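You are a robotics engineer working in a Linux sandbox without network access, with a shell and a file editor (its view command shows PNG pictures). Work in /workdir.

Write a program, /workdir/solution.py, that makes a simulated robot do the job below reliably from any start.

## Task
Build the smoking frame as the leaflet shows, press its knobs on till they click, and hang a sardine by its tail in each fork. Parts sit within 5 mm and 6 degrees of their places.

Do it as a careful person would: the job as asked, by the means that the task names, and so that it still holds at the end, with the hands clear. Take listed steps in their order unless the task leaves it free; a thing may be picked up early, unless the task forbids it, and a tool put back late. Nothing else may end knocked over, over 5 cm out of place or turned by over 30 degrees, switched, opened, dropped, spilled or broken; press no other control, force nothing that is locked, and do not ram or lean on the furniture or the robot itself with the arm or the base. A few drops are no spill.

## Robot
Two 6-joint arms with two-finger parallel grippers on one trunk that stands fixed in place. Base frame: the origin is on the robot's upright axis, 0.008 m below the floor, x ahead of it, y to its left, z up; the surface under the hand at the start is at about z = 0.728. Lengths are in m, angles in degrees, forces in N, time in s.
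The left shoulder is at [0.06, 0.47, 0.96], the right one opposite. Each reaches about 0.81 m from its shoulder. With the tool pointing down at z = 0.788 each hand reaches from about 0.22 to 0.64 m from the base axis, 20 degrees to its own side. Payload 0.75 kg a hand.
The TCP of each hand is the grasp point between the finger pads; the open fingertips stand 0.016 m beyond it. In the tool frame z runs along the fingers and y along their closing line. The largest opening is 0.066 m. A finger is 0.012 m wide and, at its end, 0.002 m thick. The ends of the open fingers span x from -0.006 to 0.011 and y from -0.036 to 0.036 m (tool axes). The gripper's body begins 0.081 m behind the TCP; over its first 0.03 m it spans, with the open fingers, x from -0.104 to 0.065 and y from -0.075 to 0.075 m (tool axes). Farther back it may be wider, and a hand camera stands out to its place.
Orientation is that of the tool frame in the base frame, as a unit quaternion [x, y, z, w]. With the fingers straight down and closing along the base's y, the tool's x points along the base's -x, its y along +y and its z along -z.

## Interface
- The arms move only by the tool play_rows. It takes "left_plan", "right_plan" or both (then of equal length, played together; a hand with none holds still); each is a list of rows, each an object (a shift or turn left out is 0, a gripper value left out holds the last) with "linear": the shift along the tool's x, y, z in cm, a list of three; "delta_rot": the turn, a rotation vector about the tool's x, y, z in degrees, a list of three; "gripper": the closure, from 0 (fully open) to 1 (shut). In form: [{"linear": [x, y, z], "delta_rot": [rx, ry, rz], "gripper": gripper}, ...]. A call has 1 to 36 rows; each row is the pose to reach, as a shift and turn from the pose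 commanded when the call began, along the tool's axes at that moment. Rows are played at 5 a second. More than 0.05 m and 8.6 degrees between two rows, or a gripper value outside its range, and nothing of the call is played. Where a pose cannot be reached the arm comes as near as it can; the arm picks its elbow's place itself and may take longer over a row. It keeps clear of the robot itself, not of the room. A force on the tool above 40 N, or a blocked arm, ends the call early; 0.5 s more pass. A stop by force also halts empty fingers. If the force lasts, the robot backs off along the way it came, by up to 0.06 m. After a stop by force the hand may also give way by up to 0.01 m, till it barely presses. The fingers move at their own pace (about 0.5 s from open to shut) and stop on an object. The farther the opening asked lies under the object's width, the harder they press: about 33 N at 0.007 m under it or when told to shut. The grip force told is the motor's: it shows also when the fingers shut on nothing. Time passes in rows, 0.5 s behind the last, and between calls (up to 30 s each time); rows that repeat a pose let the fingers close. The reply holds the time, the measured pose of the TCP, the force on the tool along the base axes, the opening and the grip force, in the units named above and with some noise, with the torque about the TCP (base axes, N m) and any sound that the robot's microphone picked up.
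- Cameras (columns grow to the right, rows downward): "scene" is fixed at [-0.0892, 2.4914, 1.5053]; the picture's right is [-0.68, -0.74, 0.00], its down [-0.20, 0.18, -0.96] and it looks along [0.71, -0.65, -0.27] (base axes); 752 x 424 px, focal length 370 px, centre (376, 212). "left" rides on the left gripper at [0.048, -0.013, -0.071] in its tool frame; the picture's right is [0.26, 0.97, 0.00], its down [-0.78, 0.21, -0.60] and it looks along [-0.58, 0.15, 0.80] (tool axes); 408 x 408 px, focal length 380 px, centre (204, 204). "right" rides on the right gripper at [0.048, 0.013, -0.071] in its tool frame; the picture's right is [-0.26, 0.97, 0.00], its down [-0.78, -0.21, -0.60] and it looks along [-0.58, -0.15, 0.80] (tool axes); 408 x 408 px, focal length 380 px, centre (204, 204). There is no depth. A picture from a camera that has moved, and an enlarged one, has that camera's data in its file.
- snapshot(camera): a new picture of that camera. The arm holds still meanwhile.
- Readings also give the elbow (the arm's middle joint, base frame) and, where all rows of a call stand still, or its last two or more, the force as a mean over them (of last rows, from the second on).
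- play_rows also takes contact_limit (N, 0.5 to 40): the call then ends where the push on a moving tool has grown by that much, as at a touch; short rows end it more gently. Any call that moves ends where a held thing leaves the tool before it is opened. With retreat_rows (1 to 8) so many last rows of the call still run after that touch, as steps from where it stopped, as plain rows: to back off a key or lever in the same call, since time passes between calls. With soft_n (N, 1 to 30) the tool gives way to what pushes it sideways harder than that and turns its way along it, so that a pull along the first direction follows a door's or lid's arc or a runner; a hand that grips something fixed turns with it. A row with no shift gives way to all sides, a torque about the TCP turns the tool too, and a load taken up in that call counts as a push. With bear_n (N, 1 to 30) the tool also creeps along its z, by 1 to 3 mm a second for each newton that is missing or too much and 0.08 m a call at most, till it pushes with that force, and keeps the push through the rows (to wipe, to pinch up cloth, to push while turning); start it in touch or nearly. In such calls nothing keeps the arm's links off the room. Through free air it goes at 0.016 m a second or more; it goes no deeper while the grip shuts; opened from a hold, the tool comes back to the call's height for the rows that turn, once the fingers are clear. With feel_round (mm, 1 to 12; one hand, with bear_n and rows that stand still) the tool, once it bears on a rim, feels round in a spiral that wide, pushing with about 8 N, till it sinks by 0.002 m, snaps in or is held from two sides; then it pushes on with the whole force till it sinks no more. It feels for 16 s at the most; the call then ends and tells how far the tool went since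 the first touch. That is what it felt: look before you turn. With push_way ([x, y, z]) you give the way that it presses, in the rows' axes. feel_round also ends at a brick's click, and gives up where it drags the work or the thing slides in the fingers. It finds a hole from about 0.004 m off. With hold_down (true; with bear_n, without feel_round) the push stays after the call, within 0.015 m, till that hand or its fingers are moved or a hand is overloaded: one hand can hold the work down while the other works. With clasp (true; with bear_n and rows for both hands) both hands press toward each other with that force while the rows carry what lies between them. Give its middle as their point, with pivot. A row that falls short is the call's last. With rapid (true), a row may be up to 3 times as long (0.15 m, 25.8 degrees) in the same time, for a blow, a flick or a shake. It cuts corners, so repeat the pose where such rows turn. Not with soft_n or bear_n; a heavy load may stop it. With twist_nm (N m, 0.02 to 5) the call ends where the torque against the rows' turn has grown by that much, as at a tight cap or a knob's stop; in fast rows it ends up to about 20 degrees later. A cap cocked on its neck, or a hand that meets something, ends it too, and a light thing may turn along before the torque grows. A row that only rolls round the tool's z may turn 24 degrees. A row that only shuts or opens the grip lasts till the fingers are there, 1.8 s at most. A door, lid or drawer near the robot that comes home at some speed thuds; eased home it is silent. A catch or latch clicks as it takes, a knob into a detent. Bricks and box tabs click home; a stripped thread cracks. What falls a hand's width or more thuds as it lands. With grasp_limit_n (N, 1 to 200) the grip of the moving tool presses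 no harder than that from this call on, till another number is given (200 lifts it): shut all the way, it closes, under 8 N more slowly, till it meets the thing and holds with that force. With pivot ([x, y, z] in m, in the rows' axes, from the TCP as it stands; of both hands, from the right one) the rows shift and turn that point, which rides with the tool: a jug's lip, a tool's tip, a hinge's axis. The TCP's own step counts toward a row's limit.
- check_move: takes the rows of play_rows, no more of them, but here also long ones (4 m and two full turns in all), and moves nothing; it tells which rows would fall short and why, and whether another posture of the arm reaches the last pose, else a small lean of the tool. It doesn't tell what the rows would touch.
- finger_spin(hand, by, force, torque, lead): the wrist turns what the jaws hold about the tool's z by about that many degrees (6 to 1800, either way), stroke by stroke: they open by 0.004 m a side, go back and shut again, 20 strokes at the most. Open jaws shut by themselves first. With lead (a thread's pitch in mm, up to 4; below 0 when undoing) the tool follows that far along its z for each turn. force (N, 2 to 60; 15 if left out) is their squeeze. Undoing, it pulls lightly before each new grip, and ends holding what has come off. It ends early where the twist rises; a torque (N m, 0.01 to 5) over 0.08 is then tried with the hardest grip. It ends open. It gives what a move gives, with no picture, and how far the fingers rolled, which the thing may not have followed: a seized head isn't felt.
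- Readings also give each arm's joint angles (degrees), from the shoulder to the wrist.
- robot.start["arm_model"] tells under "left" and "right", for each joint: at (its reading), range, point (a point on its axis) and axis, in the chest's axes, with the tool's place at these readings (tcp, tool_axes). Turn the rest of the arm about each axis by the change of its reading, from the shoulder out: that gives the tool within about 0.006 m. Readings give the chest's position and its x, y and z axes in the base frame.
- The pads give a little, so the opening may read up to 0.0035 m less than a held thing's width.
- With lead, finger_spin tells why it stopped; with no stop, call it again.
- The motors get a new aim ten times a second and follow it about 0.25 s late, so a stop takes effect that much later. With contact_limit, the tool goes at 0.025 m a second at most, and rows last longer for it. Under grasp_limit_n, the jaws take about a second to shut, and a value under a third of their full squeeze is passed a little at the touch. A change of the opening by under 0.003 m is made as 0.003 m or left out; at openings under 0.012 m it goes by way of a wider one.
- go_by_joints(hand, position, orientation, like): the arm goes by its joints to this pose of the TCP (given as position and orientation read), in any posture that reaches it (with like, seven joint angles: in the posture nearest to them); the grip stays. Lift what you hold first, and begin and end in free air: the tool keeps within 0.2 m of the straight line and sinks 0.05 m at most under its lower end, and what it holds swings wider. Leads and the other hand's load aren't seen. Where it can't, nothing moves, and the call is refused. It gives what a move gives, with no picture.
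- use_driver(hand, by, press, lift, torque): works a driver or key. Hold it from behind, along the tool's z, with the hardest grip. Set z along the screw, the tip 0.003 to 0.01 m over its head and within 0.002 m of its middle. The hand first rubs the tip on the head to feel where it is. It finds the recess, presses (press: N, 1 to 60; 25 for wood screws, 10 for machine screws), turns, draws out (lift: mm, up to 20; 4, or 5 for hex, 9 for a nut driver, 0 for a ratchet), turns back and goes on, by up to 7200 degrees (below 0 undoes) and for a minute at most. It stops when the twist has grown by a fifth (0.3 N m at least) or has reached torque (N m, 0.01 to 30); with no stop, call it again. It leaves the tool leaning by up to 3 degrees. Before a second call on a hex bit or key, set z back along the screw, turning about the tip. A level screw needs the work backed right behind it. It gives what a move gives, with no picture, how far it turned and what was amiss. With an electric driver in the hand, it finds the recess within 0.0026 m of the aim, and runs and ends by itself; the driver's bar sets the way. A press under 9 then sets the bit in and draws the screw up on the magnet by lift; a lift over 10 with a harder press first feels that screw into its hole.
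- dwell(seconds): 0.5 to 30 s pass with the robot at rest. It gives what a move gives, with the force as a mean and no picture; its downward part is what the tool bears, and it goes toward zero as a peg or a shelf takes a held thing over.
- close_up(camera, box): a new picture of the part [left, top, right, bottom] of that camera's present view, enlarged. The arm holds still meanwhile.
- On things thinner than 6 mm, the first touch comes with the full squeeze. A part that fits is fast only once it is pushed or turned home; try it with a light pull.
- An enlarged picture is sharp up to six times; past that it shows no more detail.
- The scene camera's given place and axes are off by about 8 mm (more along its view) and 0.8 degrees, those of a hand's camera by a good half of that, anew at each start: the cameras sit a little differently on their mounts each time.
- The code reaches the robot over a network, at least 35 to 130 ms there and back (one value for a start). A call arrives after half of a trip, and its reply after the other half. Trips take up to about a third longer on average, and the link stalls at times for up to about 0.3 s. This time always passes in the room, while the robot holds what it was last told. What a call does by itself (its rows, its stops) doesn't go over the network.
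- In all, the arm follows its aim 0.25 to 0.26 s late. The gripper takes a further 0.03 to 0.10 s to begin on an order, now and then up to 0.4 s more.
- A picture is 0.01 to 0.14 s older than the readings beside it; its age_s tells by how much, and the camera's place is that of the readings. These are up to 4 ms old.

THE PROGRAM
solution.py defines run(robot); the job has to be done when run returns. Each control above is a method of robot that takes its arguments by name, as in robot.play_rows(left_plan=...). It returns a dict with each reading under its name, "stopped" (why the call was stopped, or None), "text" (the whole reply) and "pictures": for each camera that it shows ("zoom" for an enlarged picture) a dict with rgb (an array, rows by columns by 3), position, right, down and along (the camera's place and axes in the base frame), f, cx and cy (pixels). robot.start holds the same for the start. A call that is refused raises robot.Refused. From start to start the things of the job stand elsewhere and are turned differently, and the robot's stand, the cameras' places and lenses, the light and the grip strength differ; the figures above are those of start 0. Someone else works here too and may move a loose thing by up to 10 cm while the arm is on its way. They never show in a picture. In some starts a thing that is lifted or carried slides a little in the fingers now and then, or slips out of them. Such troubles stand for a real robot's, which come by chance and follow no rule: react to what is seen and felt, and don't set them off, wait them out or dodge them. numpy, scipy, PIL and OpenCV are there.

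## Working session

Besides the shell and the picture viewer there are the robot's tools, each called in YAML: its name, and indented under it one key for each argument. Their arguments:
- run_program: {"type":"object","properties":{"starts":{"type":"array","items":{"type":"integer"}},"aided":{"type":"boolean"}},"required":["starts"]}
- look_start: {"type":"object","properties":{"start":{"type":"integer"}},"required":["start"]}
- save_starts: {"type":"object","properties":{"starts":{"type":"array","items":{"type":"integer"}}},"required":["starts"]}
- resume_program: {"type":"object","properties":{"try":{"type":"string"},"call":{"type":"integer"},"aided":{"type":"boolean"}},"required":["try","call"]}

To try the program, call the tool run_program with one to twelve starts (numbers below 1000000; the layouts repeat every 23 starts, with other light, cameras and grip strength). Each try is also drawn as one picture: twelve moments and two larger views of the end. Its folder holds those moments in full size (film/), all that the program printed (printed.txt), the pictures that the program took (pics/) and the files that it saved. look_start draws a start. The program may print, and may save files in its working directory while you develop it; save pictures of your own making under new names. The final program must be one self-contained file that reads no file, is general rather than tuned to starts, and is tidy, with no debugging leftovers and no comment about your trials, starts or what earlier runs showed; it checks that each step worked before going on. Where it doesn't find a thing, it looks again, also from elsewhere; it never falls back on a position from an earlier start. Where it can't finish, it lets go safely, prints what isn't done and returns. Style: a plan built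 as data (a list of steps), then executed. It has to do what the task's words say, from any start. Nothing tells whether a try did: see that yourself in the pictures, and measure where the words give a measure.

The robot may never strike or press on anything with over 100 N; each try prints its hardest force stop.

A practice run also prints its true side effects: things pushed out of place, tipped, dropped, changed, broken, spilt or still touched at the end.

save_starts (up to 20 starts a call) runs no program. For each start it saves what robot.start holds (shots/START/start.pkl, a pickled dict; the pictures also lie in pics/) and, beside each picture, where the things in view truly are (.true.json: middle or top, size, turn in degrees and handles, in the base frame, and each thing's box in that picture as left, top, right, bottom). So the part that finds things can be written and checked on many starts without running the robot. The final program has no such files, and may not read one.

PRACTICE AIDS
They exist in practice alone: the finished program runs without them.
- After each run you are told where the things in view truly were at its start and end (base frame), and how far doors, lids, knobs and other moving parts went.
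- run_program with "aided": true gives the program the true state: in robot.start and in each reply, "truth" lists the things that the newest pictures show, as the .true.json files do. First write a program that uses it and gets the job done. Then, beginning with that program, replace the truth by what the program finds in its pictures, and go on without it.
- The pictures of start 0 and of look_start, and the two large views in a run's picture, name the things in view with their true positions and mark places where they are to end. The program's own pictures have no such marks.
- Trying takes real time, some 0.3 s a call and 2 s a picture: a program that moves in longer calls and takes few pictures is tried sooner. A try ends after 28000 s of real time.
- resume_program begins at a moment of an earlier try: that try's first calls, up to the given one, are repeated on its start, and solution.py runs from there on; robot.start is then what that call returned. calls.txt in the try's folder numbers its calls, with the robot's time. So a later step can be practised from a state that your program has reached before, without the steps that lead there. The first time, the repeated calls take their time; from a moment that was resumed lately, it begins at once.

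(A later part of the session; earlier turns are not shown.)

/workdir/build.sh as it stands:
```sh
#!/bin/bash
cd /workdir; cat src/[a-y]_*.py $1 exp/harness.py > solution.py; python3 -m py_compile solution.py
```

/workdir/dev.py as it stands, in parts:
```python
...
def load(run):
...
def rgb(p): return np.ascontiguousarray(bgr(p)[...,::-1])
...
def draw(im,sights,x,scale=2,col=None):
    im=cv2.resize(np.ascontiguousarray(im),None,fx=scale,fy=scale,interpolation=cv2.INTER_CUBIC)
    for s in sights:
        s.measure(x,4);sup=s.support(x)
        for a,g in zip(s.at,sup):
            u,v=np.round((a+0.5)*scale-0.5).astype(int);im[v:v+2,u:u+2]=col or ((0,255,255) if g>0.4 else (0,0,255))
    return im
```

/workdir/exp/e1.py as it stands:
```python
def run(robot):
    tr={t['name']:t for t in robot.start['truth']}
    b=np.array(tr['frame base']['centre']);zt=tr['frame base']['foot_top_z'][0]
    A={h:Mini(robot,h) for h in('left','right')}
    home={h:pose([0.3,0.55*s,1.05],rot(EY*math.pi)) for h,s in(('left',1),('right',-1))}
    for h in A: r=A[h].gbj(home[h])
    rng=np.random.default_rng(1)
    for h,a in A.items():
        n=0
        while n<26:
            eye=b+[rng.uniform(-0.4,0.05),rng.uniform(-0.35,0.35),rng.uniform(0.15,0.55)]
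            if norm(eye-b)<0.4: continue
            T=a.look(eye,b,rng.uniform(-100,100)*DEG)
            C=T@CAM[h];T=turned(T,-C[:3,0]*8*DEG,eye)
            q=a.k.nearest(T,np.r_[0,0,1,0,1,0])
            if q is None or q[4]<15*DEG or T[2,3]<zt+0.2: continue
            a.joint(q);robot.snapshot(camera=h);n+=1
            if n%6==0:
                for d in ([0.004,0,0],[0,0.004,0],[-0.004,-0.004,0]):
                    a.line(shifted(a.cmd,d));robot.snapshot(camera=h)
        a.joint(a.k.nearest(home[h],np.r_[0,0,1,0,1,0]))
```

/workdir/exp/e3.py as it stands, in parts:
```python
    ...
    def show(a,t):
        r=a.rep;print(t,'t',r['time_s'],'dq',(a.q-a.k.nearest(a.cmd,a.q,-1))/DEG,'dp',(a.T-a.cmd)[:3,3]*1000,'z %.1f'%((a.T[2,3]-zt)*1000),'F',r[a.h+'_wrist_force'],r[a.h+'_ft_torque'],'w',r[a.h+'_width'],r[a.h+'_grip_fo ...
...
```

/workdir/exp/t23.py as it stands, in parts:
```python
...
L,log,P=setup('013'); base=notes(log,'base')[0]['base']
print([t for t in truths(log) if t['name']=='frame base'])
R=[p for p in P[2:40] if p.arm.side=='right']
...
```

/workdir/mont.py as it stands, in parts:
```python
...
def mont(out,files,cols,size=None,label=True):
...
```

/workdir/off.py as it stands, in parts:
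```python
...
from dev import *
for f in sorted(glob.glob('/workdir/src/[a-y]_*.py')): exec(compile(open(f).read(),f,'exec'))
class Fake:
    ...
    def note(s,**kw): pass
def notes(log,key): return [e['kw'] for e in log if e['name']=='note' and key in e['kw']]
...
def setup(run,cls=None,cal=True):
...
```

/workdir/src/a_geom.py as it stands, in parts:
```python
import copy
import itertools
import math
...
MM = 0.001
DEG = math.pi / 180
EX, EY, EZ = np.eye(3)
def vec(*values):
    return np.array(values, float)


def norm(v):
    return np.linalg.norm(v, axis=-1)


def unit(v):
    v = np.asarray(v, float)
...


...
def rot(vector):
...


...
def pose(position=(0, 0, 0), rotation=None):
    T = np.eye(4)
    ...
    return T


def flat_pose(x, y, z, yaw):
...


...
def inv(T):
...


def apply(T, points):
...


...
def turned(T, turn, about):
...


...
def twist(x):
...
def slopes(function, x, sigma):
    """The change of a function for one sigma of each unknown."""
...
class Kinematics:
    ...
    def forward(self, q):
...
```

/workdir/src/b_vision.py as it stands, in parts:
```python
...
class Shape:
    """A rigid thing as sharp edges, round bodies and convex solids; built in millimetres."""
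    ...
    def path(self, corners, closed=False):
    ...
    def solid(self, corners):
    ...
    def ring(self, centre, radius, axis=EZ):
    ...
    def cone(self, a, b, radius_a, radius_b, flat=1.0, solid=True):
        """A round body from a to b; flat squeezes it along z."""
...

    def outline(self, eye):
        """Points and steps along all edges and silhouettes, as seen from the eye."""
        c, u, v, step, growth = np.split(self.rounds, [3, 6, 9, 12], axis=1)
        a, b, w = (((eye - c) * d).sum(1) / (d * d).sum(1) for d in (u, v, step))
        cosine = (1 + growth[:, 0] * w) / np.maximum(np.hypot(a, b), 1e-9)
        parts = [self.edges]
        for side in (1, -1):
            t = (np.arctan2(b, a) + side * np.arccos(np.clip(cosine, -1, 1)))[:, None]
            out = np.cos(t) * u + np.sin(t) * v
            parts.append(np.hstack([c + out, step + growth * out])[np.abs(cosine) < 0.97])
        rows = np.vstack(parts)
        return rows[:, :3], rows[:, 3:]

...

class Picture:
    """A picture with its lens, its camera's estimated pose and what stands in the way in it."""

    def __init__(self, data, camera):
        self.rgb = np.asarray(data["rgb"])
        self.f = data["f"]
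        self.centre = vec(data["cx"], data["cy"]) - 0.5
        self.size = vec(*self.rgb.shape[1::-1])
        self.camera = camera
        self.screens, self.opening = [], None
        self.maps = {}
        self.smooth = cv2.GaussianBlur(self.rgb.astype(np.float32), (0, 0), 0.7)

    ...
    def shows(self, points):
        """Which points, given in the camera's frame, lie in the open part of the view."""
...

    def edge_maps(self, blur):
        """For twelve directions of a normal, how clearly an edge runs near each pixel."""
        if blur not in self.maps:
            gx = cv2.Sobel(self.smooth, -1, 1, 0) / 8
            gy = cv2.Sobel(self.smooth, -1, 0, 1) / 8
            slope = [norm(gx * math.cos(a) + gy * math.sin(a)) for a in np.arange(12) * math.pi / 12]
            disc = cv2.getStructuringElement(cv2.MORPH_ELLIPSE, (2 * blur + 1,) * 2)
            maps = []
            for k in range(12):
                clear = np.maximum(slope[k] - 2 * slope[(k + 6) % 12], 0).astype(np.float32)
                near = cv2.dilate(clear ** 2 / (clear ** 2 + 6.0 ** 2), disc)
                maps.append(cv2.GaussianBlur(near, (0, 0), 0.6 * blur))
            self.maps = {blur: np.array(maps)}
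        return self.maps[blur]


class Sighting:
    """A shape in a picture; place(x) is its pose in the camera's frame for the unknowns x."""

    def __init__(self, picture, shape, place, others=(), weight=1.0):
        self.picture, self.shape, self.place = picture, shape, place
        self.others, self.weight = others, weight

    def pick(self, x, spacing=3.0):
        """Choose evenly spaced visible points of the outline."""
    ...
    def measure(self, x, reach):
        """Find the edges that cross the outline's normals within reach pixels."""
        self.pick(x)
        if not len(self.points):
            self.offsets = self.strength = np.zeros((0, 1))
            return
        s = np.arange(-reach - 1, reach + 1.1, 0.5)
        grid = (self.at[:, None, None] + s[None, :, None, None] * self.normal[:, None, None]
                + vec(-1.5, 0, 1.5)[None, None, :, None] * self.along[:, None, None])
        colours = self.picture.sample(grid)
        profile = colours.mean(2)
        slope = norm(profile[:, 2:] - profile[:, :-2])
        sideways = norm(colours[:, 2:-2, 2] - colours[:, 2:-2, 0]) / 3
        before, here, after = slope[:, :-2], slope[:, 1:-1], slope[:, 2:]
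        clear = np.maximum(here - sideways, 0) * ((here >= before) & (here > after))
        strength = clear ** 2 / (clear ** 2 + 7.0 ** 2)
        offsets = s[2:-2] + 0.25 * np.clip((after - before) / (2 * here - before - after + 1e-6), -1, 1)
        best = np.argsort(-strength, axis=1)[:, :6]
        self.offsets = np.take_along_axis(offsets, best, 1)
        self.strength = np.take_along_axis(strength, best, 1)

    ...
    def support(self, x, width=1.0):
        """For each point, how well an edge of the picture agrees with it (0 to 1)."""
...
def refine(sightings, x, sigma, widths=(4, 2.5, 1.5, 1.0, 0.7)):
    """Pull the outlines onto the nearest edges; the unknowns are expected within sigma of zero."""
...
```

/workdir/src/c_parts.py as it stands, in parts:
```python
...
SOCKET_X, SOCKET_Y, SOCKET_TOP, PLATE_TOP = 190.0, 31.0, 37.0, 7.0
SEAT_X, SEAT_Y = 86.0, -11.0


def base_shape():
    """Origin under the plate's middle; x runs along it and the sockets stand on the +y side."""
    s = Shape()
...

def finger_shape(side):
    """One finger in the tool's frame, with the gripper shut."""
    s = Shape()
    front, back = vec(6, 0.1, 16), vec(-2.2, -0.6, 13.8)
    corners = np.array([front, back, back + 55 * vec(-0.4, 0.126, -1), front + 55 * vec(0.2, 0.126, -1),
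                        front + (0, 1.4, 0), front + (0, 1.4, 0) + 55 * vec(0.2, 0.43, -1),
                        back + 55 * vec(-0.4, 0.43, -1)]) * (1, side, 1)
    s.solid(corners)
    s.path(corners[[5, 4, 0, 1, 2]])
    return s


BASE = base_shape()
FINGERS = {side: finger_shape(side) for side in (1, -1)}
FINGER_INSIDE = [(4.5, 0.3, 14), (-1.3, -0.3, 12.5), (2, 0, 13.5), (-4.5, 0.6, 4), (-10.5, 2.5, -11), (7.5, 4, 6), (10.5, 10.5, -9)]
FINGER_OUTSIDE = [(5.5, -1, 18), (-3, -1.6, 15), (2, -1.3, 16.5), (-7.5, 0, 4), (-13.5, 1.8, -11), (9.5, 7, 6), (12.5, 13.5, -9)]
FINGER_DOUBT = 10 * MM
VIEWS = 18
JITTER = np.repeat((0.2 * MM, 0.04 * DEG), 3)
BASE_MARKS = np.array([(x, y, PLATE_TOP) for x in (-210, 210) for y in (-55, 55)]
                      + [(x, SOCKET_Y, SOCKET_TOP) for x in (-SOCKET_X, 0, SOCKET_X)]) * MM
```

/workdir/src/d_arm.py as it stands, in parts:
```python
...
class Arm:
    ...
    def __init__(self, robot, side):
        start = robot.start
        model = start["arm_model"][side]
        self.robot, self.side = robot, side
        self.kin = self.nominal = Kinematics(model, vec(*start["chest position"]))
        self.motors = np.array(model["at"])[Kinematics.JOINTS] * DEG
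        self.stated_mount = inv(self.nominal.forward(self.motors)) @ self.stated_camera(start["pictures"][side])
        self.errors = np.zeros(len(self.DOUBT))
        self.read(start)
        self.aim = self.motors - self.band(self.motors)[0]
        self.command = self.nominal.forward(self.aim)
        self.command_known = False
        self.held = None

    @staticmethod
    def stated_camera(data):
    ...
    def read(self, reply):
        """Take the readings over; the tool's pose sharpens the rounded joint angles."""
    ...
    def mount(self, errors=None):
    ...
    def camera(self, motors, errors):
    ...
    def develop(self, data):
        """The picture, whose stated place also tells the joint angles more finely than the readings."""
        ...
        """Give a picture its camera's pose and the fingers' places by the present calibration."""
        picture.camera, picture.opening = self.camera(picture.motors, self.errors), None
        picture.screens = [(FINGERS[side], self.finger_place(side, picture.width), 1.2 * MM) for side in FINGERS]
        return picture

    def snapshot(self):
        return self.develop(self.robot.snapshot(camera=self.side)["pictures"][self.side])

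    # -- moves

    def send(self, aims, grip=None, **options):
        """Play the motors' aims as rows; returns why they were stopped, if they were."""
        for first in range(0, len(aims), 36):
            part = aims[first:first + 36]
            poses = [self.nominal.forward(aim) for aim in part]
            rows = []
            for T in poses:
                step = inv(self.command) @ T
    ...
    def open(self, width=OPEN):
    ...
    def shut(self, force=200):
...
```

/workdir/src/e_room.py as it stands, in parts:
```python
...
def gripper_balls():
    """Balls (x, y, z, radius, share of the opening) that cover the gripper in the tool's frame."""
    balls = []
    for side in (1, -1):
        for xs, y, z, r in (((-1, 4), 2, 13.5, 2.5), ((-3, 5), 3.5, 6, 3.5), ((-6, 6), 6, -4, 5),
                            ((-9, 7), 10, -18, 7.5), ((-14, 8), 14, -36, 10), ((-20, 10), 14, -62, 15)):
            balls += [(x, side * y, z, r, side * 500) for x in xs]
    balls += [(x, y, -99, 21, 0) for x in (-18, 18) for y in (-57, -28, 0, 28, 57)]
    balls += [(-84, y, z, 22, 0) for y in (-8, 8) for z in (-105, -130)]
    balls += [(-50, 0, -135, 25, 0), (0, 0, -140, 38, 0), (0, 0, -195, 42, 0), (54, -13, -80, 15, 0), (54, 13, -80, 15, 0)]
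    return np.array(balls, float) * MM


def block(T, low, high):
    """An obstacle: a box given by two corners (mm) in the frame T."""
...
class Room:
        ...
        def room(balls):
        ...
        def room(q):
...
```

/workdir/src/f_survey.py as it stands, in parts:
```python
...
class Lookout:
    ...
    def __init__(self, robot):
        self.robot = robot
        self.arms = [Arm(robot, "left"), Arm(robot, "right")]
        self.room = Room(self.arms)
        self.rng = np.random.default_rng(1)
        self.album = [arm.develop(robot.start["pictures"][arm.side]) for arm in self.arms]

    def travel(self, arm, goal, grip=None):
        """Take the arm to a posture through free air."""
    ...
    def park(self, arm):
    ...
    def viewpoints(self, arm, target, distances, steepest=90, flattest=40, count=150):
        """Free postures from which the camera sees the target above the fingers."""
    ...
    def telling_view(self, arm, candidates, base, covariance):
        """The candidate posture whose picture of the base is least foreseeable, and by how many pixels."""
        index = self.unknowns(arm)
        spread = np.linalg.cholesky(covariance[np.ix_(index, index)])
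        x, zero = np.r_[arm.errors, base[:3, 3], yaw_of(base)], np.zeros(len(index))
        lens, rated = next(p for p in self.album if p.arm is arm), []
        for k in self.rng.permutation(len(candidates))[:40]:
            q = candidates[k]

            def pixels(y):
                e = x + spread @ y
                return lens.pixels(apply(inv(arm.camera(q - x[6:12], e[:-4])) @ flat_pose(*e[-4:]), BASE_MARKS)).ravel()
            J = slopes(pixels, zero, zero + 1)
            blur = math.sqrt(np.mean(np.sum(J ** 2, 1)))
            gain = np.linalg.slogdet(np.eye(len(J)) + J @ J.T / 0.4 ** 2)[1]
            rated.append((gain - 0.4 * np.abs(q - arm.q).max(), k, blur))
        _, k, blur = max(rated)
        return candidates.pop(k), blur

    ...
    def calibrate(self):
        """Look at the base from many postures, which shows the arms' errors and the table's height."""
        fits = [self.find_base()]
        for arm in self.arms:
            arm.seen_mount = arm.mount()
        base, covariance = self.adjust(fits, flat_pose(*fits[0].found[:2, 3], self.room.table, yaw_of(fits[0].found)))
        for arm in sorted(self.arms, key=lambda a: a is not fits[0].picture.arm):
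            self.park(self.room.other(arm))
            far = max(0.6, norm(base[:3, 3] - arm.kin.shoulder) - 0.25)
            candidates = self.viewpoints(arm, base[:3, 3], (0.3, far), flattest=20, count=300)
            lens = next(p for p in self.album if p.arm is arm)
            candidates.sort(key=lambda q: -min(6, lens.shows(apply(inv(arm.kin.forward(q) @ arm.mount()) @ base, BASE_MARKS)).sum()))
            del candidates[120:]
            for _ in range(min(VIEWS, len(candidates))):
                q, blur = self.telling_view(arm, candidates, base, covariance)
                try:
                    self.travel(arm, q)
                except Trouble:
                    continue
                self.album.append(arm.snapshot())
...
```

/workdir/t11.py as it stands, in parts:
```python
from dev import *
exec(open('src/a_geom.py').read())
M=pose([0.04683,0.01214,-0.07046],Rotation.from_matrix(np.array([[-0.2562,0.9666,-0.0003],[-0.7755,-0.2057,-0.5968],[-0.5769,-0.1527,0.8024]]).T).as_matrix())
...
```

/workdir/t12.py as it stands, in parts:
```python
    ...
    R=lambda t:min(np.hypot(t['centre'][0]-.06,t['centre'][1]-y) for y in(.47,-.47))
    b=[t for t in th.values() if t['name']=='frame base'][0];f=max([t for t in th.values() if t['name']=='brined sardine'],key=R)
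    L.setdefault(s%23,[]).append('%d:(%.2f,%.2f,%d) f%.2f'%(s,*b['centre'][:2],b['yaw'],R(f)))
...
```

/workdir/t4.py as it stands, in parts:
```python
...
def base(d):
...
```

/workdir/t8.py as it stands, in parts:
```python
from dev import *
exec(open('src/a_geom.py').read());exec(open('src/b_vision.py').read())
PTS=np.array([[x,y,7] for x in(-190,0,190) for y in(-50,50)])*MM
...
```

```bash
cd /workdir && cat tab.py | head -30; cat > exp/t26.py <<'E'
import sys; sys.path.insert(0,'/workdir')
from off import *
S={}
for d in glob.glob('shots/*'):
    T=[]
    for f in glob.glob(d+'/pics/*.true.json')+glob.glob(d+'/*.true.json'):
        j=json.load(open(f));j=j if isinstance(j,list) else j['things']
        for x in j:
            if not any(o['name']==x['name'] and norm(np.subtract(o['centre'],x['centre']))<0.01 for o in T):T.append(x)
    S[int(d.split('/')[1])]=T
pickle.dump(S,open('my/starts.pkl','wb'))
sh=[vec(.06,.47,.96),vec(.06,-.47,.96)]
def need(p,dirs): return min(norm(p-0.2*d-s) for s in sh for d in dirs)
rows=[]
for k in sorted(S):
    b=[t for t in S[k] if t['name']=='frame base']
    if not b: continue
    B=flat_pose(*b[0]['centre'][:2],b[0]['foot_top_z'][0],b[0]['yaw']*DEG);X,Y=B[:3,0],B[:3,1]
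    al=lambda A,m:[-EZ*math.cos(t*DEG)+A*math.sin(t*DEG) for t in range(-m,m+1,5)]
    rows.append((k,k%23,*B[:2,3],b[0]['yaw'],max(need(apply(B,(s*.066,-.011,.028)),al(X,50)) if 0 else min(need(apply(B,(s*.086+o,-.011,.028)),al(X,50)) for o in(-.02,.02)) for s in(1,-1)),need(apply(B,(0,.031,.22)),al(X,45)),min(need(apply(B,(s*.028,0,.22)),al(Y,45)) for s in(1,-1))))
rows.sort(key=lambda r:-r[5])
print(len(rows))
for r in rows[:44]: print('%d L%d (%.2f %.2f) %d tr %.3f bar %.3f fork %.3f'%r)
print(np.mean([r[5]>.6 for r in rows]),np.mean([r[6]>.6 for r in rows]),np.mean([min(r[6:])>.6 for r in rows]))
E
python3 exp/t26.py; python3 -c "
from off import *
L,log,P=setup('013');k=L.arms[0].nominal;print(k.upper,k.fore,k.hand)"
```

```text
import json,pickle,glob
for s in range(23):
    th={}
    for c in ['scene','left','right']:
        for t in json.load(open(f'shots/{s}/pics/000_{c}.true.json'))['things']:
            th[(t['name'],tuple(t['centre']))]=t
    d=pickle.load(open(f'shots/{s}/start.pkl','rb'))
    print('---',s,'L',d['left_position'],'R',d['right_position'],'cam',d['pictures']['scene']['position'],d['pictures']['scene']['f'],d['pictures']['left']['f'],d['pictures']['right']['f'],d['pictures']['scene']['rgb'].shape,d['pictures']['left']['rgb'].shape)
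    by={}
    for (n,c),t in th.items(): by.setdefault(n,[]).append(t)
    for n,l in by.items():
        print('  ',n,l[0]['size'] if s==0 else '',' | '.join(f"{t['centre'][0]:.3f},{t['centre'][1]:.3f},{t['centre'][2]:.3f} {t['yaw']:.0f}"+(f" t{t['tilt']}" if t['tilt'] not in(0,1,90) else '') for t in l))
83
78 L9 (0.63 -0.08) -88 tr 0.627 bar 0.662 fork 0.567
32 L9 (0.63 -0.08) -88 tr 0.627 bar 0.662 fork 0.567
55 L9 (0.63 -0.08) -88 tr 0.627 bar 0.663 fork 0.568
9 L9 (0.63 -0.08) -88 tr 0.627 bar 0.663 fork 0.568
43 L20 (0.59 -0.02) -101 tr 0.626 bar 0.627 fork 0.603
20 L20 (0.59 -0.02) -101 tr 0.626 bar 0.628 fork 0.604
87 L18 (0.60 -0.06) -179 tr 0.625 bar 0.562 fork 0.594
51 L5 (0.61 0.12) 77 tr 0.624 bar 0.600 fork 0.524
22 L22 (0.68 -0.18) -19 tr 0.618 bar 0.623 fork 0.579
68 L22 (0.63 -0.13) -19 tr 0.610 bar 0.626 fork 0.559
63 L17 (0.56 0.02) -79 tr 0.601 bar 0.601 fork 0.584
40 L17 (0.56 0.02) -79 tr 0.599 bar 0.603 fork 0.586
57 L11 (0.61 0.03) -89 tr 0.599 bar 0.660 fork 0.591
67 L21 (0.57 0.03) 81 tr 0.599 bar 0.593 fork 0.552
21 L21 (0.57 0.03) 81 tr 0.599 bar 0.593 fork 0.552
86 L17 (0.56 0.02) -79 tr 0.598 bar 0.604 fork 0.587
73 L4 (0.58 -0.08) -96 tr 0.596 bar 0.609 fork 0.553
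35 L12 (0.60 0.03) -96 tr 0.589 bar 0.668 fork 0.579
3 L3 (0.57 -0.05) -92 tr 0.580 bar 0.616 fork 0.553
10 L10 (0.61 -0.21) -87 tr 0.578 bar 0.618 fork 0.487
28 L5 (0.56 0.17) 77 tr 0.578 bar 0.540 fork 0.458
47 L1 (0.62 -0.24) -90 tr 0.576 bar 0.616 fork 0.487
25 L2 (0.55 -0.03) 97 tr 0.573 bar 0.575 fork 0.545
71 L2 (0.55 -0.03) 97 tr 0.573 bar 0.575 fork 0.546
69 L0 (0.58 -0.13) -98 tr 0.569 bar 0.579 fork 0.517
46 L0 (0.58 -0.13) -98 tr 0.569 bar 0.579 fork 0.517
66 L20 (0.58 -0.12) -100 tr 0.569 bar 0.581 fork 0.528
0 L0 (0.60 0.22) -98 tr 0.569 bar 0.614 fork 0.469
23 L0 (0.58 -0.13) -98 tr 0.568 bar 0.581 fork 0.518
52 L6 (0.57 0.00) -87 tr 0.565 bar 0.639 fork 0.586
29 L6 (0.57 0.00) -87 tr 0.565 bar 0.640 fork 0.586
31 L8 (0.57 -0.06) -88 tr 0.565 bar 0.623 fork 0.544
8 L8 (0.57 -0.06) -88 tr 0.564 bar 0.623 fork 0.545
6 L6 (0.57 0.00) -87 tr 0.564 bar 0.641 fork 0.588
14 L14 (0.55 0.09) -92 tr 0.563 bar 0.594 fork 0.511
2 L2 (0.55 0.12) 97 tr 0.562 bar 0.508 fork 0.500
27 L4 (0.54 -0.07) -96 tr 0.560 bar 0.565 fork 0.522
50 L4 (0.54 -0.07) -96 tr 0.560 bar 0.565 fork 0.522
4 L4 (0.54 -0.07) -96 tr 0.559 bar 0.567 fork 0.523
56 L10 (0.56 -0.06) -87 tr 0.559 bar 0.613 fork 0.531
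33 L10 (0.56 -0.06) -87 tr 0.558 bar 0.614 fork 0.531
79 L10 (0.56 -0.06) -87 tr 0.557 bar 0.615 fork 0.533
12 L12 (0.54 -0.02) -96 tr 0.557 bar 0.597 fork 0.566
58 L12 (0.54 -0.02) -96 tr 0.556 bar 0.598 fork 0.567
0.13253012048192772 0.42168674698795183 0.024096385542168676
0.3058900129131385 0.2999436780463959 0.19975577588645588
```

```bash
cd /workdir && python3 - <<'E'
s=open('src/c_parts.py').read()
a=s.index('def finger_shape');b=s.index('JITTER =')
s=s[:a]+'''def finger_shape(side):
    """One finger in the tool's frame, with the gripper shut."""
    s = Shape()
    tip = np.array([(8.2, 1.5, 16), (8.2, 0, 16), (-1.9, 0, 16), (-1.9, 1.5, 16)]) * (1, side, 1)
    waist = np.array([(17.5, 24, -33), (17.5, 5, -33), (-19.8, 5, -33), (-19.8, 24, -33)]) * (1, side, 1)
    root = np.array([(x, y, z) for x in (29, -30) for y in (7.5, 28) for z in (-50, -66)]) * (1, side, 1)
    s.solid([tip, waist])
    s.solid(np.vstack([waist, root]))
    s.path([(tip[0] + waist[0]) / 2, tip[0], tip[1], tip[2], waist[2]])
    return s


def hand_shape():
    s = Shape()
    for low, high in (((-33, -76, -118), (30, 76, -81)), ((-22, -62, -81), (20, 62, -62)),
                      ((-104, -26, -150), (-55, 26, -84)), ((25, -28, -100), (66, 28, -66)),
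                      ((-58, -40, -230), (40, 40, -118))):
        s.box(low, high, edges=False)
    return s


BASE = base_shape()
HAND = hand_shape()
FINGERS = {side: finger_shape(side) for side in (1, -1)}
FINGER_INSIDE = [(6.8, 0.3, 14.5), (-1, 0, 14.5), (3, 0, 14.5), (-4.5, 1.2, 4), (-10, 2.7, -11), (10, 4.5, 6), (13, 11.5, -9)]
FINGER_OUTSIDE = [(7.5, -1, 18), (-2.8, -1, 17), (3, -1, 17.5), (-7.8, 0.5, 4), (-13.3, 2, -11), (12, 7.5, 6), (15, 14.5, -9)]
FINGER_DOUBT = 0.3 * MM
VIEWS = 10
'''+s[b:]
open('src/c_parts.py','w').write(s)

s=open('src/e_room.py').read()
a=s.index('        for xs, y, z, r in');b=s.index('    balls += [(-84')
s=s[:a]+'''        for xs, y, z, r in (((-1, 3, 7.4), 0.8, 15, 1.1), ((-1.5, 7), 2.5, 10, 2.1), ((-3, 7), 4.8, 2, 3.5),
                            ((-6, 8), 7.8, -9, 5.5), ((-9, 8), 12.5, -25, 8.5), ((-15, 12), 16, -42, 11),
                            ((-19, 0, 18), 18, -58, 12), ((-10, 8), 18, -76, 13)):
            balls += [(x, side * y, z, r, side * 500) for x in xs]
    balls += [(x, y, -100, 20, 0) for x in (-15, 12) for y in (-58, -29, 0, 29, 58)]
'''+s[b:]
open('src/e_room.py','w').write(s)

s=open('src/d_arm.py').read()
s=s.replace('''    # -- moves
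''','''    def close_up(self, points, border=6):
        """An enlarged picture of the part of the view in which the points show."""
        pixels = self.lens.pixels(apply(inv(self.tool @ self.mount()), points))
        low, high = pixels.min(0) - border, pixels.max(0) + border
        full = self.lens.size.min()
        side = max((high - low).max(), full / 6)
        if side > 0.8 * full:
            return self.snapshot()
        corner = np.clip((low + high - side) / 2, 0, self.lens.size - side).astype(int)
        box = corner.tolist() + (corner + int(side)).tolist()
        return self.develop(self.robot.close_up(camera=self.side, box=box)["pictures"]["zoom"])

    # -- moves
''').replace('''        self.held = None
''','''        self.held = None
        self.lens = self.develop(start["pictures"][side])
''')
open('src/d_arm.py','w').write(s)
s=open('src/f_survey.py').read()
s=s.replace('[arm.develop(robot.start["pictures"][arm.side]) for arm in self.arms]','[arm.lens for arm in self.arms]')
s=s.replace('next(p for p in self.album if p.arm is arm), []','arm.lens, []').replace('''            lens = next(p for p in self.album if p.arm is arm)
''','').replace('min(6, lens.shows','min(6, arm.lens.shows')
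open('src/f_survey.py','w').write(s)
E
cat > exp/e7.py <<'E'

def truth(robot,name):
    out=[]
    for e in robot.log:
        for t in ((e['reply'] or {}).get('truth') or []):
            if t['name']==name: out=[o for o in out if norm(np.subtract(o['centre'],t['centre']))>0.015]+[t]
    return sorted(out,key=lambda t:t['centre'][1])
def run(robot):
    L=Lookout(robot);base=L.calibrate();zt=L.room.table
    robot.note(errors={a.side:a.errors for a in L.arms},base=base)
    a=L.arms[1];L.park(L.arms[0]);L.room.unknown[1]=block(pose((0,0,zt)),(0,-1500,0),(1500,1500,10))
    for name,offs,r in(('frame post',(-.08,.08),.05),('drip trough',(-.05,.05),.045),('fork bar',(-.15,.0,.15),.06),('lock knob',(0,),.025),('brined sardine',(-.05,.05),.055),('frame base',(.17,),.055)):
        t=truth(robot,name)[0];c=vec(*t['centre']);yaw=t['yaw']*DEG+(math.pi/2 if name=='frame post' else 0);X=rot(EZ*yaw)[:,0]
        for hi,lo in((90,72),(55,45),(32,15)):
            C=L.viewpoints(a,c,(0.25,0.4),hi,lo,40)
            if not C: continue
            pts=np.array([c+X*(o+d) for o in offs for d in(-r,0,r)])
            def sc(q):
                T=a.kin.forward(q)@a.mount();return a.lens.shows(apply(inv(T),pts)).sum()-2*abs(unit(T[:3,3]-c)@X)
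            try: L.travel(a,max(C,key=sc))
            except Trouble: continue
            for o in offs:
                a.close_up(c+X*o+r*np.vstack([np.eye(3),-np.eye(3)]));robot.note(kind=name,t=t)
E
./build.sh exp/e7.py; python3 -c "
from dev import *
log,p=load('013');print(type(log[0]['reply']['truth']))"
```

```text
<class 'list'>
```

run_program:
  starts: [8]
  aided: true

```text
start 8: the program ran to its end; ended at 272 s after 105 calls; force stops 0; side effects: none; picture: runs/015_start8/film.png
truly, at the start (base frame, m): frame base middle [0.57, -0.057, 0.742], turned -88.0 degrees; frame post middle [0.338, 0.296, 0.741], turned 3.0 degrees; drip trough middle [0.441, 0.068, 0.735], turned -85.0 degrees; frame post middle [0.294, -0.376, 0.741], turned 175.0 degrees; drip trough middle [0.429, -0.213, 0.735], turned -104.0 degrees; fork bar middle [0.324, -0.043, 0.743], turned -92.0 degrees; brined sardine middle [0.488, 0.344, 0.742], turned 86.0 degrees; brined sardine middle [0.544, 0.284, 0.742], turned 82.0 degrees; brined sardine middle [0.63, 0.301, 0.742], turned 78.0 degrees; brined sardine middle [0.488, -0.429, 0.742], turned -93.0 degrees; brined sardine middle [0.554, -0.436, 0.742], turned -98.0 degrees; brined sardine middle [0.62, -0.443, 0.742], turned -95.0 degrees; lock knob middle [0.401, 0.248, 0.739], turned -108.0 degrees; lock knob middle [0.415, -0.393, 0.739], turned -121.0 degrees; bar rest middle [0.345, -0.043, 0.73], turned -92.0 degrees; post cradle middle [0.337, 0.284, 0.732], turned -87.0 degrees
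truly, at the end (base frame, m): frame base middle [0.57, -0.057, 0.742], turned -88.0 degrees; frame post middle [0.338, 0.296, 0.741], turned 3.0 degrees; drip trough middle [0.441, 0.068, 0.735], turned -85.0 degrees; frame post middle [0.294, -0.376, 0.741], turned 175.0 degrees; drip trough middle [0.429, -0.213, 0.735], turned -104.0 degrees; fork bar middle [0.324, -0.043, 0.743], turned -92.0 degrees; brined sardine middle [0.488, 0.344, 0.742], turned 86.0 degrees; brined sardine middle [0.544, 0.284, 0.742], turned 82.0 degrees; brined sardine middle [0.63, 0.301, 0.742], turned 78.0 degrees; brined sardine middle [0.488, -0.429, 0.742], turned -93.0 degrees; brined sardine middle [0.554, -0.436, 0.742], turned -98.0 degrees; brined sardine middle [0.62, -0.443, 0.742], turned -95.0 degrees; lock knob middle [0.401, 0.248, 0.739], turned -108.0 degrees; bar rest middle [0.345, -0.043, 0.73], turned -92.0 degrees; post cradle middle [0.295, -0.363, 0.732], turned -95.0 degrees; post cradle middle [0.337, 0.284, 0.732], turned -87.0 degrees
```

```bash
cd /workdir && tail -2 runs/015_start8/out.txt && python3 - <<'E'
s=open('src/c_parts.py').read()
s=s.replace('''def finger_shape(side):''','''def post_shape():
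    """Origin under the foot; z runs up to the pin."""
    s = Shape()
    s.turned([(4.6, 0), (6, 1.5), (6, COLLAR - 4), (10, COLLAR - 4), (10, COLLAR), (4, COLLAR),
              (4, POST_LENGTH - 7), (1.5, POST_LENGTH)], rings=(0, 3, 4, 7))
    return s


def knob_shape():
    """Origin under the hole; z runs up to the head."""
    s = Shape()
    s.turned([(12, 0), (12, 20), (14, 20), (14, 29), (12, KNOB_HEIGHT)], rings=(0, 2, 3, 4))
    return s


def rounded(half_x, half_y, radius, z):
    return [(x * (half_x - radius) + radius * math.cos(a), y * (half_y - radius) + radius * math.sin(a), z)
            for k, (x, y) in enumerate(((1, 1), (-1, 1), (-1, -1), (1, -1)))
            for a in (k + np.linspace(0, 1, 5)) * math.pi / 2]


def trough_shape():
    """Origin under its middle; x runs along it."""
    s = Shape()
    s.path(rounded(80, 27, 6, TROUGH_HEIGHT), closed=True)
    s.path(rounded(78.8, 25.8, 5, TROUGH_HEIGHT), closed=True)
    s.solid(rounded(80, 27, 6, TROUGH_HEIGHT)[::2] + rounded(78, 25, 6, 0)[::2])
    return s


def bar_shape():
    """Origin under the middle of the line through the eyes; the forks point to -y."""
    s = Shape()
    s.box((-181, -8, 0), (181, 8, 8), edges=False)
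    for y, z in itertools.product((-8, 8), (0, 8)):
        s.path([(-181, y, z), (181, y, z)])
    for x in (-SOCKET_X, SOCKET_X):
        s.turned([(4.4, 0), (12, 0), (12, 8), (4.4, 8)], rings=range(4), at=(x, 0))
    for x, side in itertools.product(FORKS, (1, -1)):
        s.cone((x + side * 7.5, -8, 4.3), (x + side * 7.5, -45, 7.5), 2, 2, solid=False)
        s.cone((x + side * 7.5, -45, 7.5), (x + side * 12.5, -56, 9), 2, 2, solid=False)
    return s


def sardine_shape():
    """Origin in its middle; x runs to the tail and z through its flanks."""
    s = Shape()
    for (a, radius_a), (b, radius_b) in zip(GIRTH, GIRTH[1:]):
        s.cone((a, 0, 0), (b, 0, 0), radius_a, radius_b, flat=0.57)
    s.path([(63, 4, 0), (93.5, 18, 0), (77, 0, 0), (93.5, -18, 0), (63, -4, 0)])
    return s


def finger_shape(side):''').replace('''SEAT_X, SEAT_Y = 86.0, -11.0
''','''SEAT_X, SEAT_Y = 86.0, -11.0
POST_LENGTH, COLLAR, KNOB_HEIGHT, TROUGH_HEIGHT = 235.0, 207.0, 31.0, 24.0
FORKS = (-140, -84, -28, 28, 84, 140)
GIRTH = [(-93.5, 1), (-88, 5), (-78, 9.5), (-62, 13.5), (-40, 16), (-20, 16.3), (0, 15), (20, 12), (40, 8), (55, 5), (63, 4)]
''')
open('src/c_parts.py','w').write(s)
s=open('src/b_vision.py').read()
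s=s.replace('''    def outline(self, eye):''','''    def turned(self, profile, rings, at=(0, 0)):
        """A body turned about z from its radii and heights; rings names the corners that show as edges."""
        for (radius_a, a), (radius_b, b) in zip(profile, profile[1:]):
            if a != b:
                self.cone((*at, a), (*at, b), radius_a, radius_b)
        for k in rings:
            self.ring((*at, profile[k][1]), profile[k][0])

    def outline(self, eye):''')
open('src/b_vision.py','w').write(s)
E
cat > exp/t27.py <<'E'
import sys; sys.path.insert(0,'/workdir')
from off import *
L,log,P=setup('015');zt=L.room.table;base=notes(log,'base')[0]['base']
N={e['n']:e['kw'] for e in log if e['name']=='note' and 'kind' in e['kw']}
name=sys.argv[1];ps=[p for p in P if p.n in N and name in N[p.n]['kind']];t=N[ps[0].n]['t']
c=vec(*t['centre'])+base[:3,3]-(.570,-.057,.7233);Y=flat_pose(*c,t['yaw']*DEG)
S,T={'post':lambda:(post_shape(),Y@pose(rotation=rot(-EX*math.pi/2))@pose((0,0,-.1175))),'trough':lambda:(trough_shape(),Y@pose((0,0,-.012))),'bar':lambda:(bar_shape(),Y@pose((0,.022,-.006))),'knob':lambda:(knob_shape(),Y@pose((0,0,-.0155))),'sardine':lambda:(sardine_shape(),Y),'base':lambda:(BASE,base)}[name]()
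ss=[Sighting(p,S,lambda x,p=p,k=k:pose(rotation=rot((*x[6+2*k:8+2*k],0)))@inv(p.camera)@T@twist(x)) for k,p in enumerate(ps)]
x,_=refine(ss,np.zeros(6+2*len(ps)),[.004]*3+[.02]*3+[.001]*2*len(ps),(12,8,6,4,3,2,1.5))
print(x*1000);T=T@twist(x);pickle.dump((T,[s.place(np.r_[np.zeros(6),x[6:]]) for s in ss],[p.n for p in ps]),open(f'my/fit_{name}.pkl','wb'));x[:6]=0
mont('my/a.png',[draw(s.picture.rgb[...,::-1]if name!='knob' else (255*(s.picture.rgb[...,::-1]/255)**.5).astype(np.uint8),[s],x,1.5) for s in ss],3)
print([round(norm(p.camera[:3,3]-c)/p.f/1.5*1000,3) for p in ps])
E
python3 exp/t27.py post
```

```text
left [ 38.  -5. 134. 106.  25.  -4.] 0.4 0.69
[0.3 0.8 0.6 0.4 0.6 0.7 0.3 1.5 0.4 0.9 0.8 0.3 0.8 0.3 0.6 0.6 0.6 0.4 0.7 0.5 0.5 0.6 0.4 0.1] [ 0.5744 -0.0512  0.7216] -87.82103664318356
[ 4.349  2.011  0.917 -0.306 -1.749 -0.001  1.681 -0.26   2.265  0.1    1.825 -1.369  1.781 -0.859 -0.346 -0.928 -2.796  0.501]
[np.float64(0.183), np.float64(0.179), np.float64(0.186), np.float64(0.168), np.float64(0.153), np.float64(0.166)]
```

View /workdir/my/a.png

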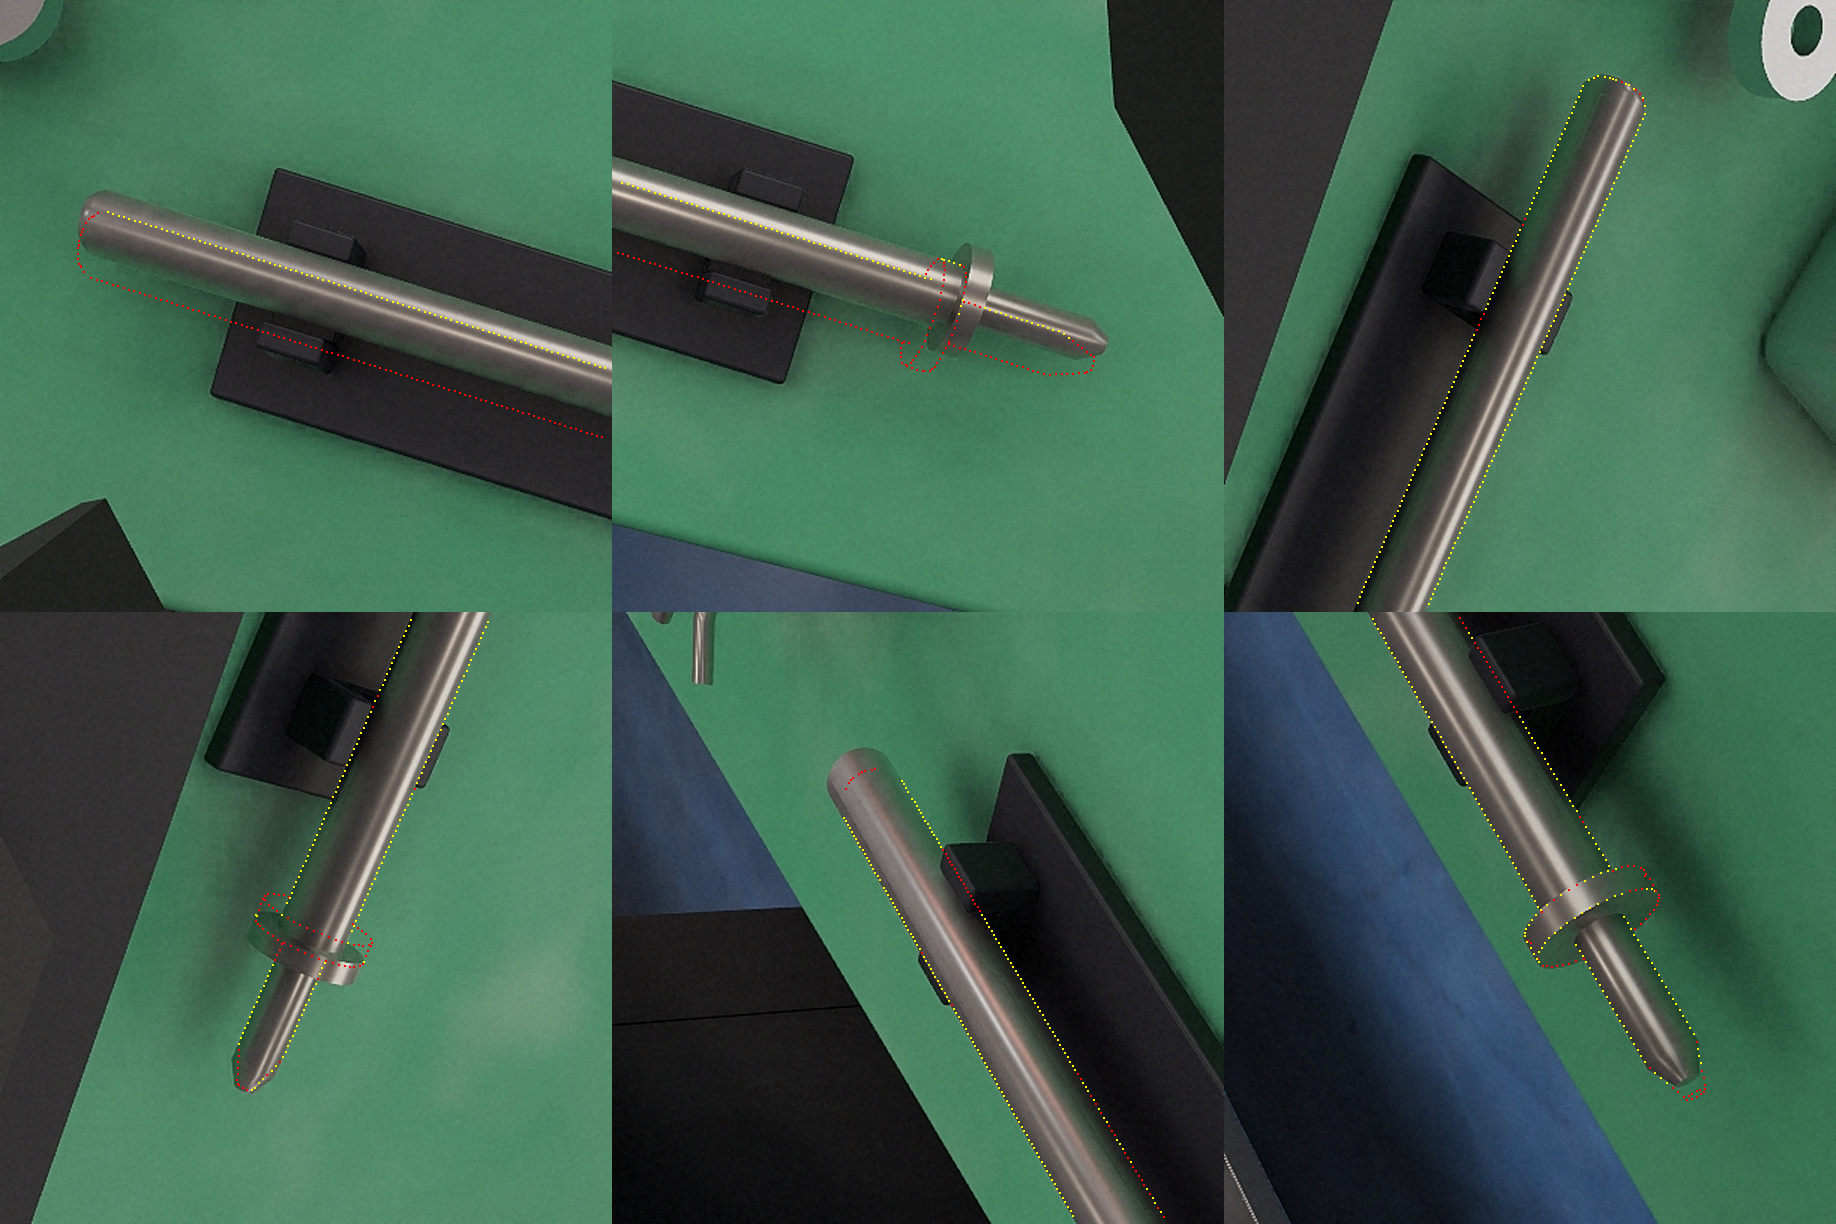

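```bash
cd /workdir && python3 - <<'E'
s=open('src/b_vision.py').read()
a=s.index('    def edge_maps(self, blur):');b=s.index('class Sighting:')
s=s[:a]+'''    @functools.cached_property
    def faint(self):
        """The slope of the faintest edge that stands out of this picture's grain."""
        slope = norm(cv2.filter2D(self.smooth, -1, EDGE_FILTERS[0]))
        return max(2.0, 4.0 * np.median(slope[self.smooth.max(2) > np.percentile(self.smooth.max(2), 50) - 1]))

    @functools.cached_property
    def ridges(self):
        """For twelve directions of a normal, how clearly an edge runs through each pixel (0 to 255)."""
        slope = [norm(cv2.filter2D(self.smooth, -1, kernel)) for kernel in EDGE_FILTERS]
        ridges = []
        for k, here in enumerate(slope):
            u, v = math.cos(k * math.pi / 12), math.sin(k * math.pi / 12)
            beside = [cv2.warpAffine(here, np.array([[1, 0, s * u], [0, 1, s * v]]), here.shape[::-1]) for s in (1, -1)]
            clear = np.maximum(here - 1.5 * slope[k - 6], 0) * (here >= np.maximum(*beside))
            ridges.append(255 * clear ** 2 / (clear ** 2 + self.faint ** 2))
        return np.array(ridges, np.uint8)

    def edge_maps(self, blur):
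        """The ridges, spread over so many pixels (0 to 1)."""
        disc = cv2.getStructuringElement(cv2.MORPH_ELLIPSE, (2 * blur + 1,) * 2)
        return np.array([cv2.GaussianBlur(cv2.dilate(r, disc), (0, 0), 0.6 * blur) for r in self.ridges], np.float32) / 255


'''+s[b:]
s=s.replace('''class Picture:''','''def edge_filter(angle):
    """The slope across an edge whose normal has this angle, smoothed along the edge."""
    v, u = np.mgrid[-5:6, -5:6]
    across, along = u * math.cos(angle) + v * math.sin(angle), v * math.cos(angle) - u * math.sin(angle)
    kernel = across * np.exp(-0.5 * ((across / 0.7) ** 2 + (along / 2.0) ** 2))
    return (kernel / (kernel * across).sum()).astype(np.float32)


EDGE_FILTERS = [edge_filter(k * math.pi / 12) for k in range(12)]


class Picture:''').replace("        self.maps = {}\n","")
s=s.replace("vec(-1.5, 0, 1.5)[None","vec(-2.6, -1.3, 0, 1.3, 2.6)[None").replace("norm(colours[:, 2:-2, 2] - colours[:, 2:-2, 0]) / 3","norm(colours[:, 2:-2, 3:].mean(2) - colours[:, 2:-2, :2].mean(2)) / 4").replace("(clear ** 2 + 7.0 ** 2)","(clear ** 2 + (1.3 * self.picture.faint) ** 2)")
s+='''

def search(sightings, frame, sigma, rng, count=2500):
    """The twist in a frame that lays the outlines best on the edges, by sampling from coarse to fine."""
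    views, stiffness = [], np.zeros((6, 6))
    for s in sightings:
        s.pick(np.zeros(6), 3.0)
        use = np.arange(0, len(s.points), 1 + len(s.points) // 160)
        if len(use) > 3:
            to_camera = inv(s.picture.camera) @ frame
            points = apply(inv(to_camera) @ s.place(np.zeros(6)), s.points[use])
            bins = np.round(np.arctan2(s.normal[use, 1], s.normal[use, 0]) * 12 / math.pi).astype(int) % 12
            views.append((s.picture, to_camera, points, bins))
            J = slopes(lambda x: apply(twist(x), points).ravel(), np.zeros(6), sigma)
            stiffness += J.T @ J / len(points) / len(sightings)
    samples = rng.normal(size=(2 * count, 6)) * 1.3
    coarsest = np.clip(0.22 * math.sqrt(np.linalg.eigvalsh(stiffness)[-1]), 0.8 * MM, 4 * MM)
    for blur in np.geomspace(coarsest, 0.35 * MM, 3):
        maps = [p.edge_maps(max(1, round(blur * p.f / apply(T, points)[:, 2].mean()))) for p, T, points, _ in views]
        stray = np.linalg.cholesky(np.linalg.inv(stiffness / blur ** 2 + 4 * np.eye(6)))
        for _ in range(3):
            turns = Rotation.from_rotvec(samples[:, 3:] * sigma[3:]).as_matrix()
            scores = -0.5 * (samples ** 2).sum(1)
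            for (p, T, points, bins), edges in zip(views, maps):
                seen = points @ (T[:3, :3] @ turns).transpose(0, 2, 1) + apply(T, samples[:, :3] * sigma[:3])[:, None]
                u, v = np.moveaxis(np.clip(p.pixels(seen) + 0.5, 0, p.size - 1).astype(int), -1, 0)
                scores += edges[bins, v, u].sum(1)
            elite = samples[np.argsort(-scores)[:count // 25]]
            steps = rng.normal(size=(count, 6)) * np.where(rng.random((count, 6)) < 0.12, 4, 0.6)
            samples = np.vstack([elite, np.repeat(elite, 25, 0) + steps @ stray.T])
    return samples[0] * sigma


class Fit:
    """Where pictures show a shape that is expected within sigma (mm, degrees, in a frame) of a guess."""

    def __init__(self, shape, pictures, guess, frame, sigma):
        sigma = vec(*sigma) * np.repeat((MM, DEG), 3)
        local = inv(frame) @ guess

        def placer(k):
            to_camera = inv(pictures[k].camera) @ frame
            return lambda x: pose(rotation=rot(np.r_[x[6 + 2 * k:8 + 2 * k], 0, 0, 0][:3])) @ to_camera @ twist(x) @ local
        self.sightings = [Sighting(p, shape, placer(k)) for k, p in enumerate(pictures)]
        x = search(self.sightings, frame, sigma, np.random.default_rng(0))
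        wobble = np.full(2 * len(pictures), 0.04 * DEG)
        self.x, H = refine(self.sightings, np.r_[x, 0 * wobble], np.r_[sigma, wobble], (2.0, 1.3, 0.9))
        self.pose = frame @ twist(self.x) @ local
        self.agreed = np.concatenate([s.support(self.x, 1.5) for s in self.sightings])
        self.score = self.agreed.sum() / (len(self.agreed) + 15)
'''
open('src/b_vision.py','w').write(s)
s=open('src/a_geom.py').read()
open('src/a_geom.py','w').write(s.replace('import itertools','import functools\nimport itertools'))
s=open('exp/t27.py').read()
a=s.index('ss=[');b=s.index("mont(")
s=s[:a]+'''t0=time.time();f=Fit(S,ps,T,pose(c),(5,5,1.5,.5,.5,2));ss=f.sightings;x=f.x;print(x*1000,f.score,time.time()-t0,[round(p.faint,1) for p in ps])
'''+s[b:]
open('exp/t27.py','w').write(s)
E
sed -i 's/235.0, 207.0/235.0, 211.0/' src/c_parts.py; python3 exp/t27.py post
```

```text
[-5.168  0.427 -2.216  0.714 -0.062  3.686  0.052 -0.129 -1.99  -0.468 -0.842  0.017  0.381  0.647  0.603  0.369  0.312  0.115] 0.654062723121456 1.458951711654663 [np.float32(2.4), np.float32(2.4), np.float32(3.1), np.float32(2.5), np.float32(3.5), np.float32(3.2)]
[np.float64(0.183), np.float64(0.179), np.float64(0.186), np.float64(0.168), np.float64(0.153), np.float64(0.166)]
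```

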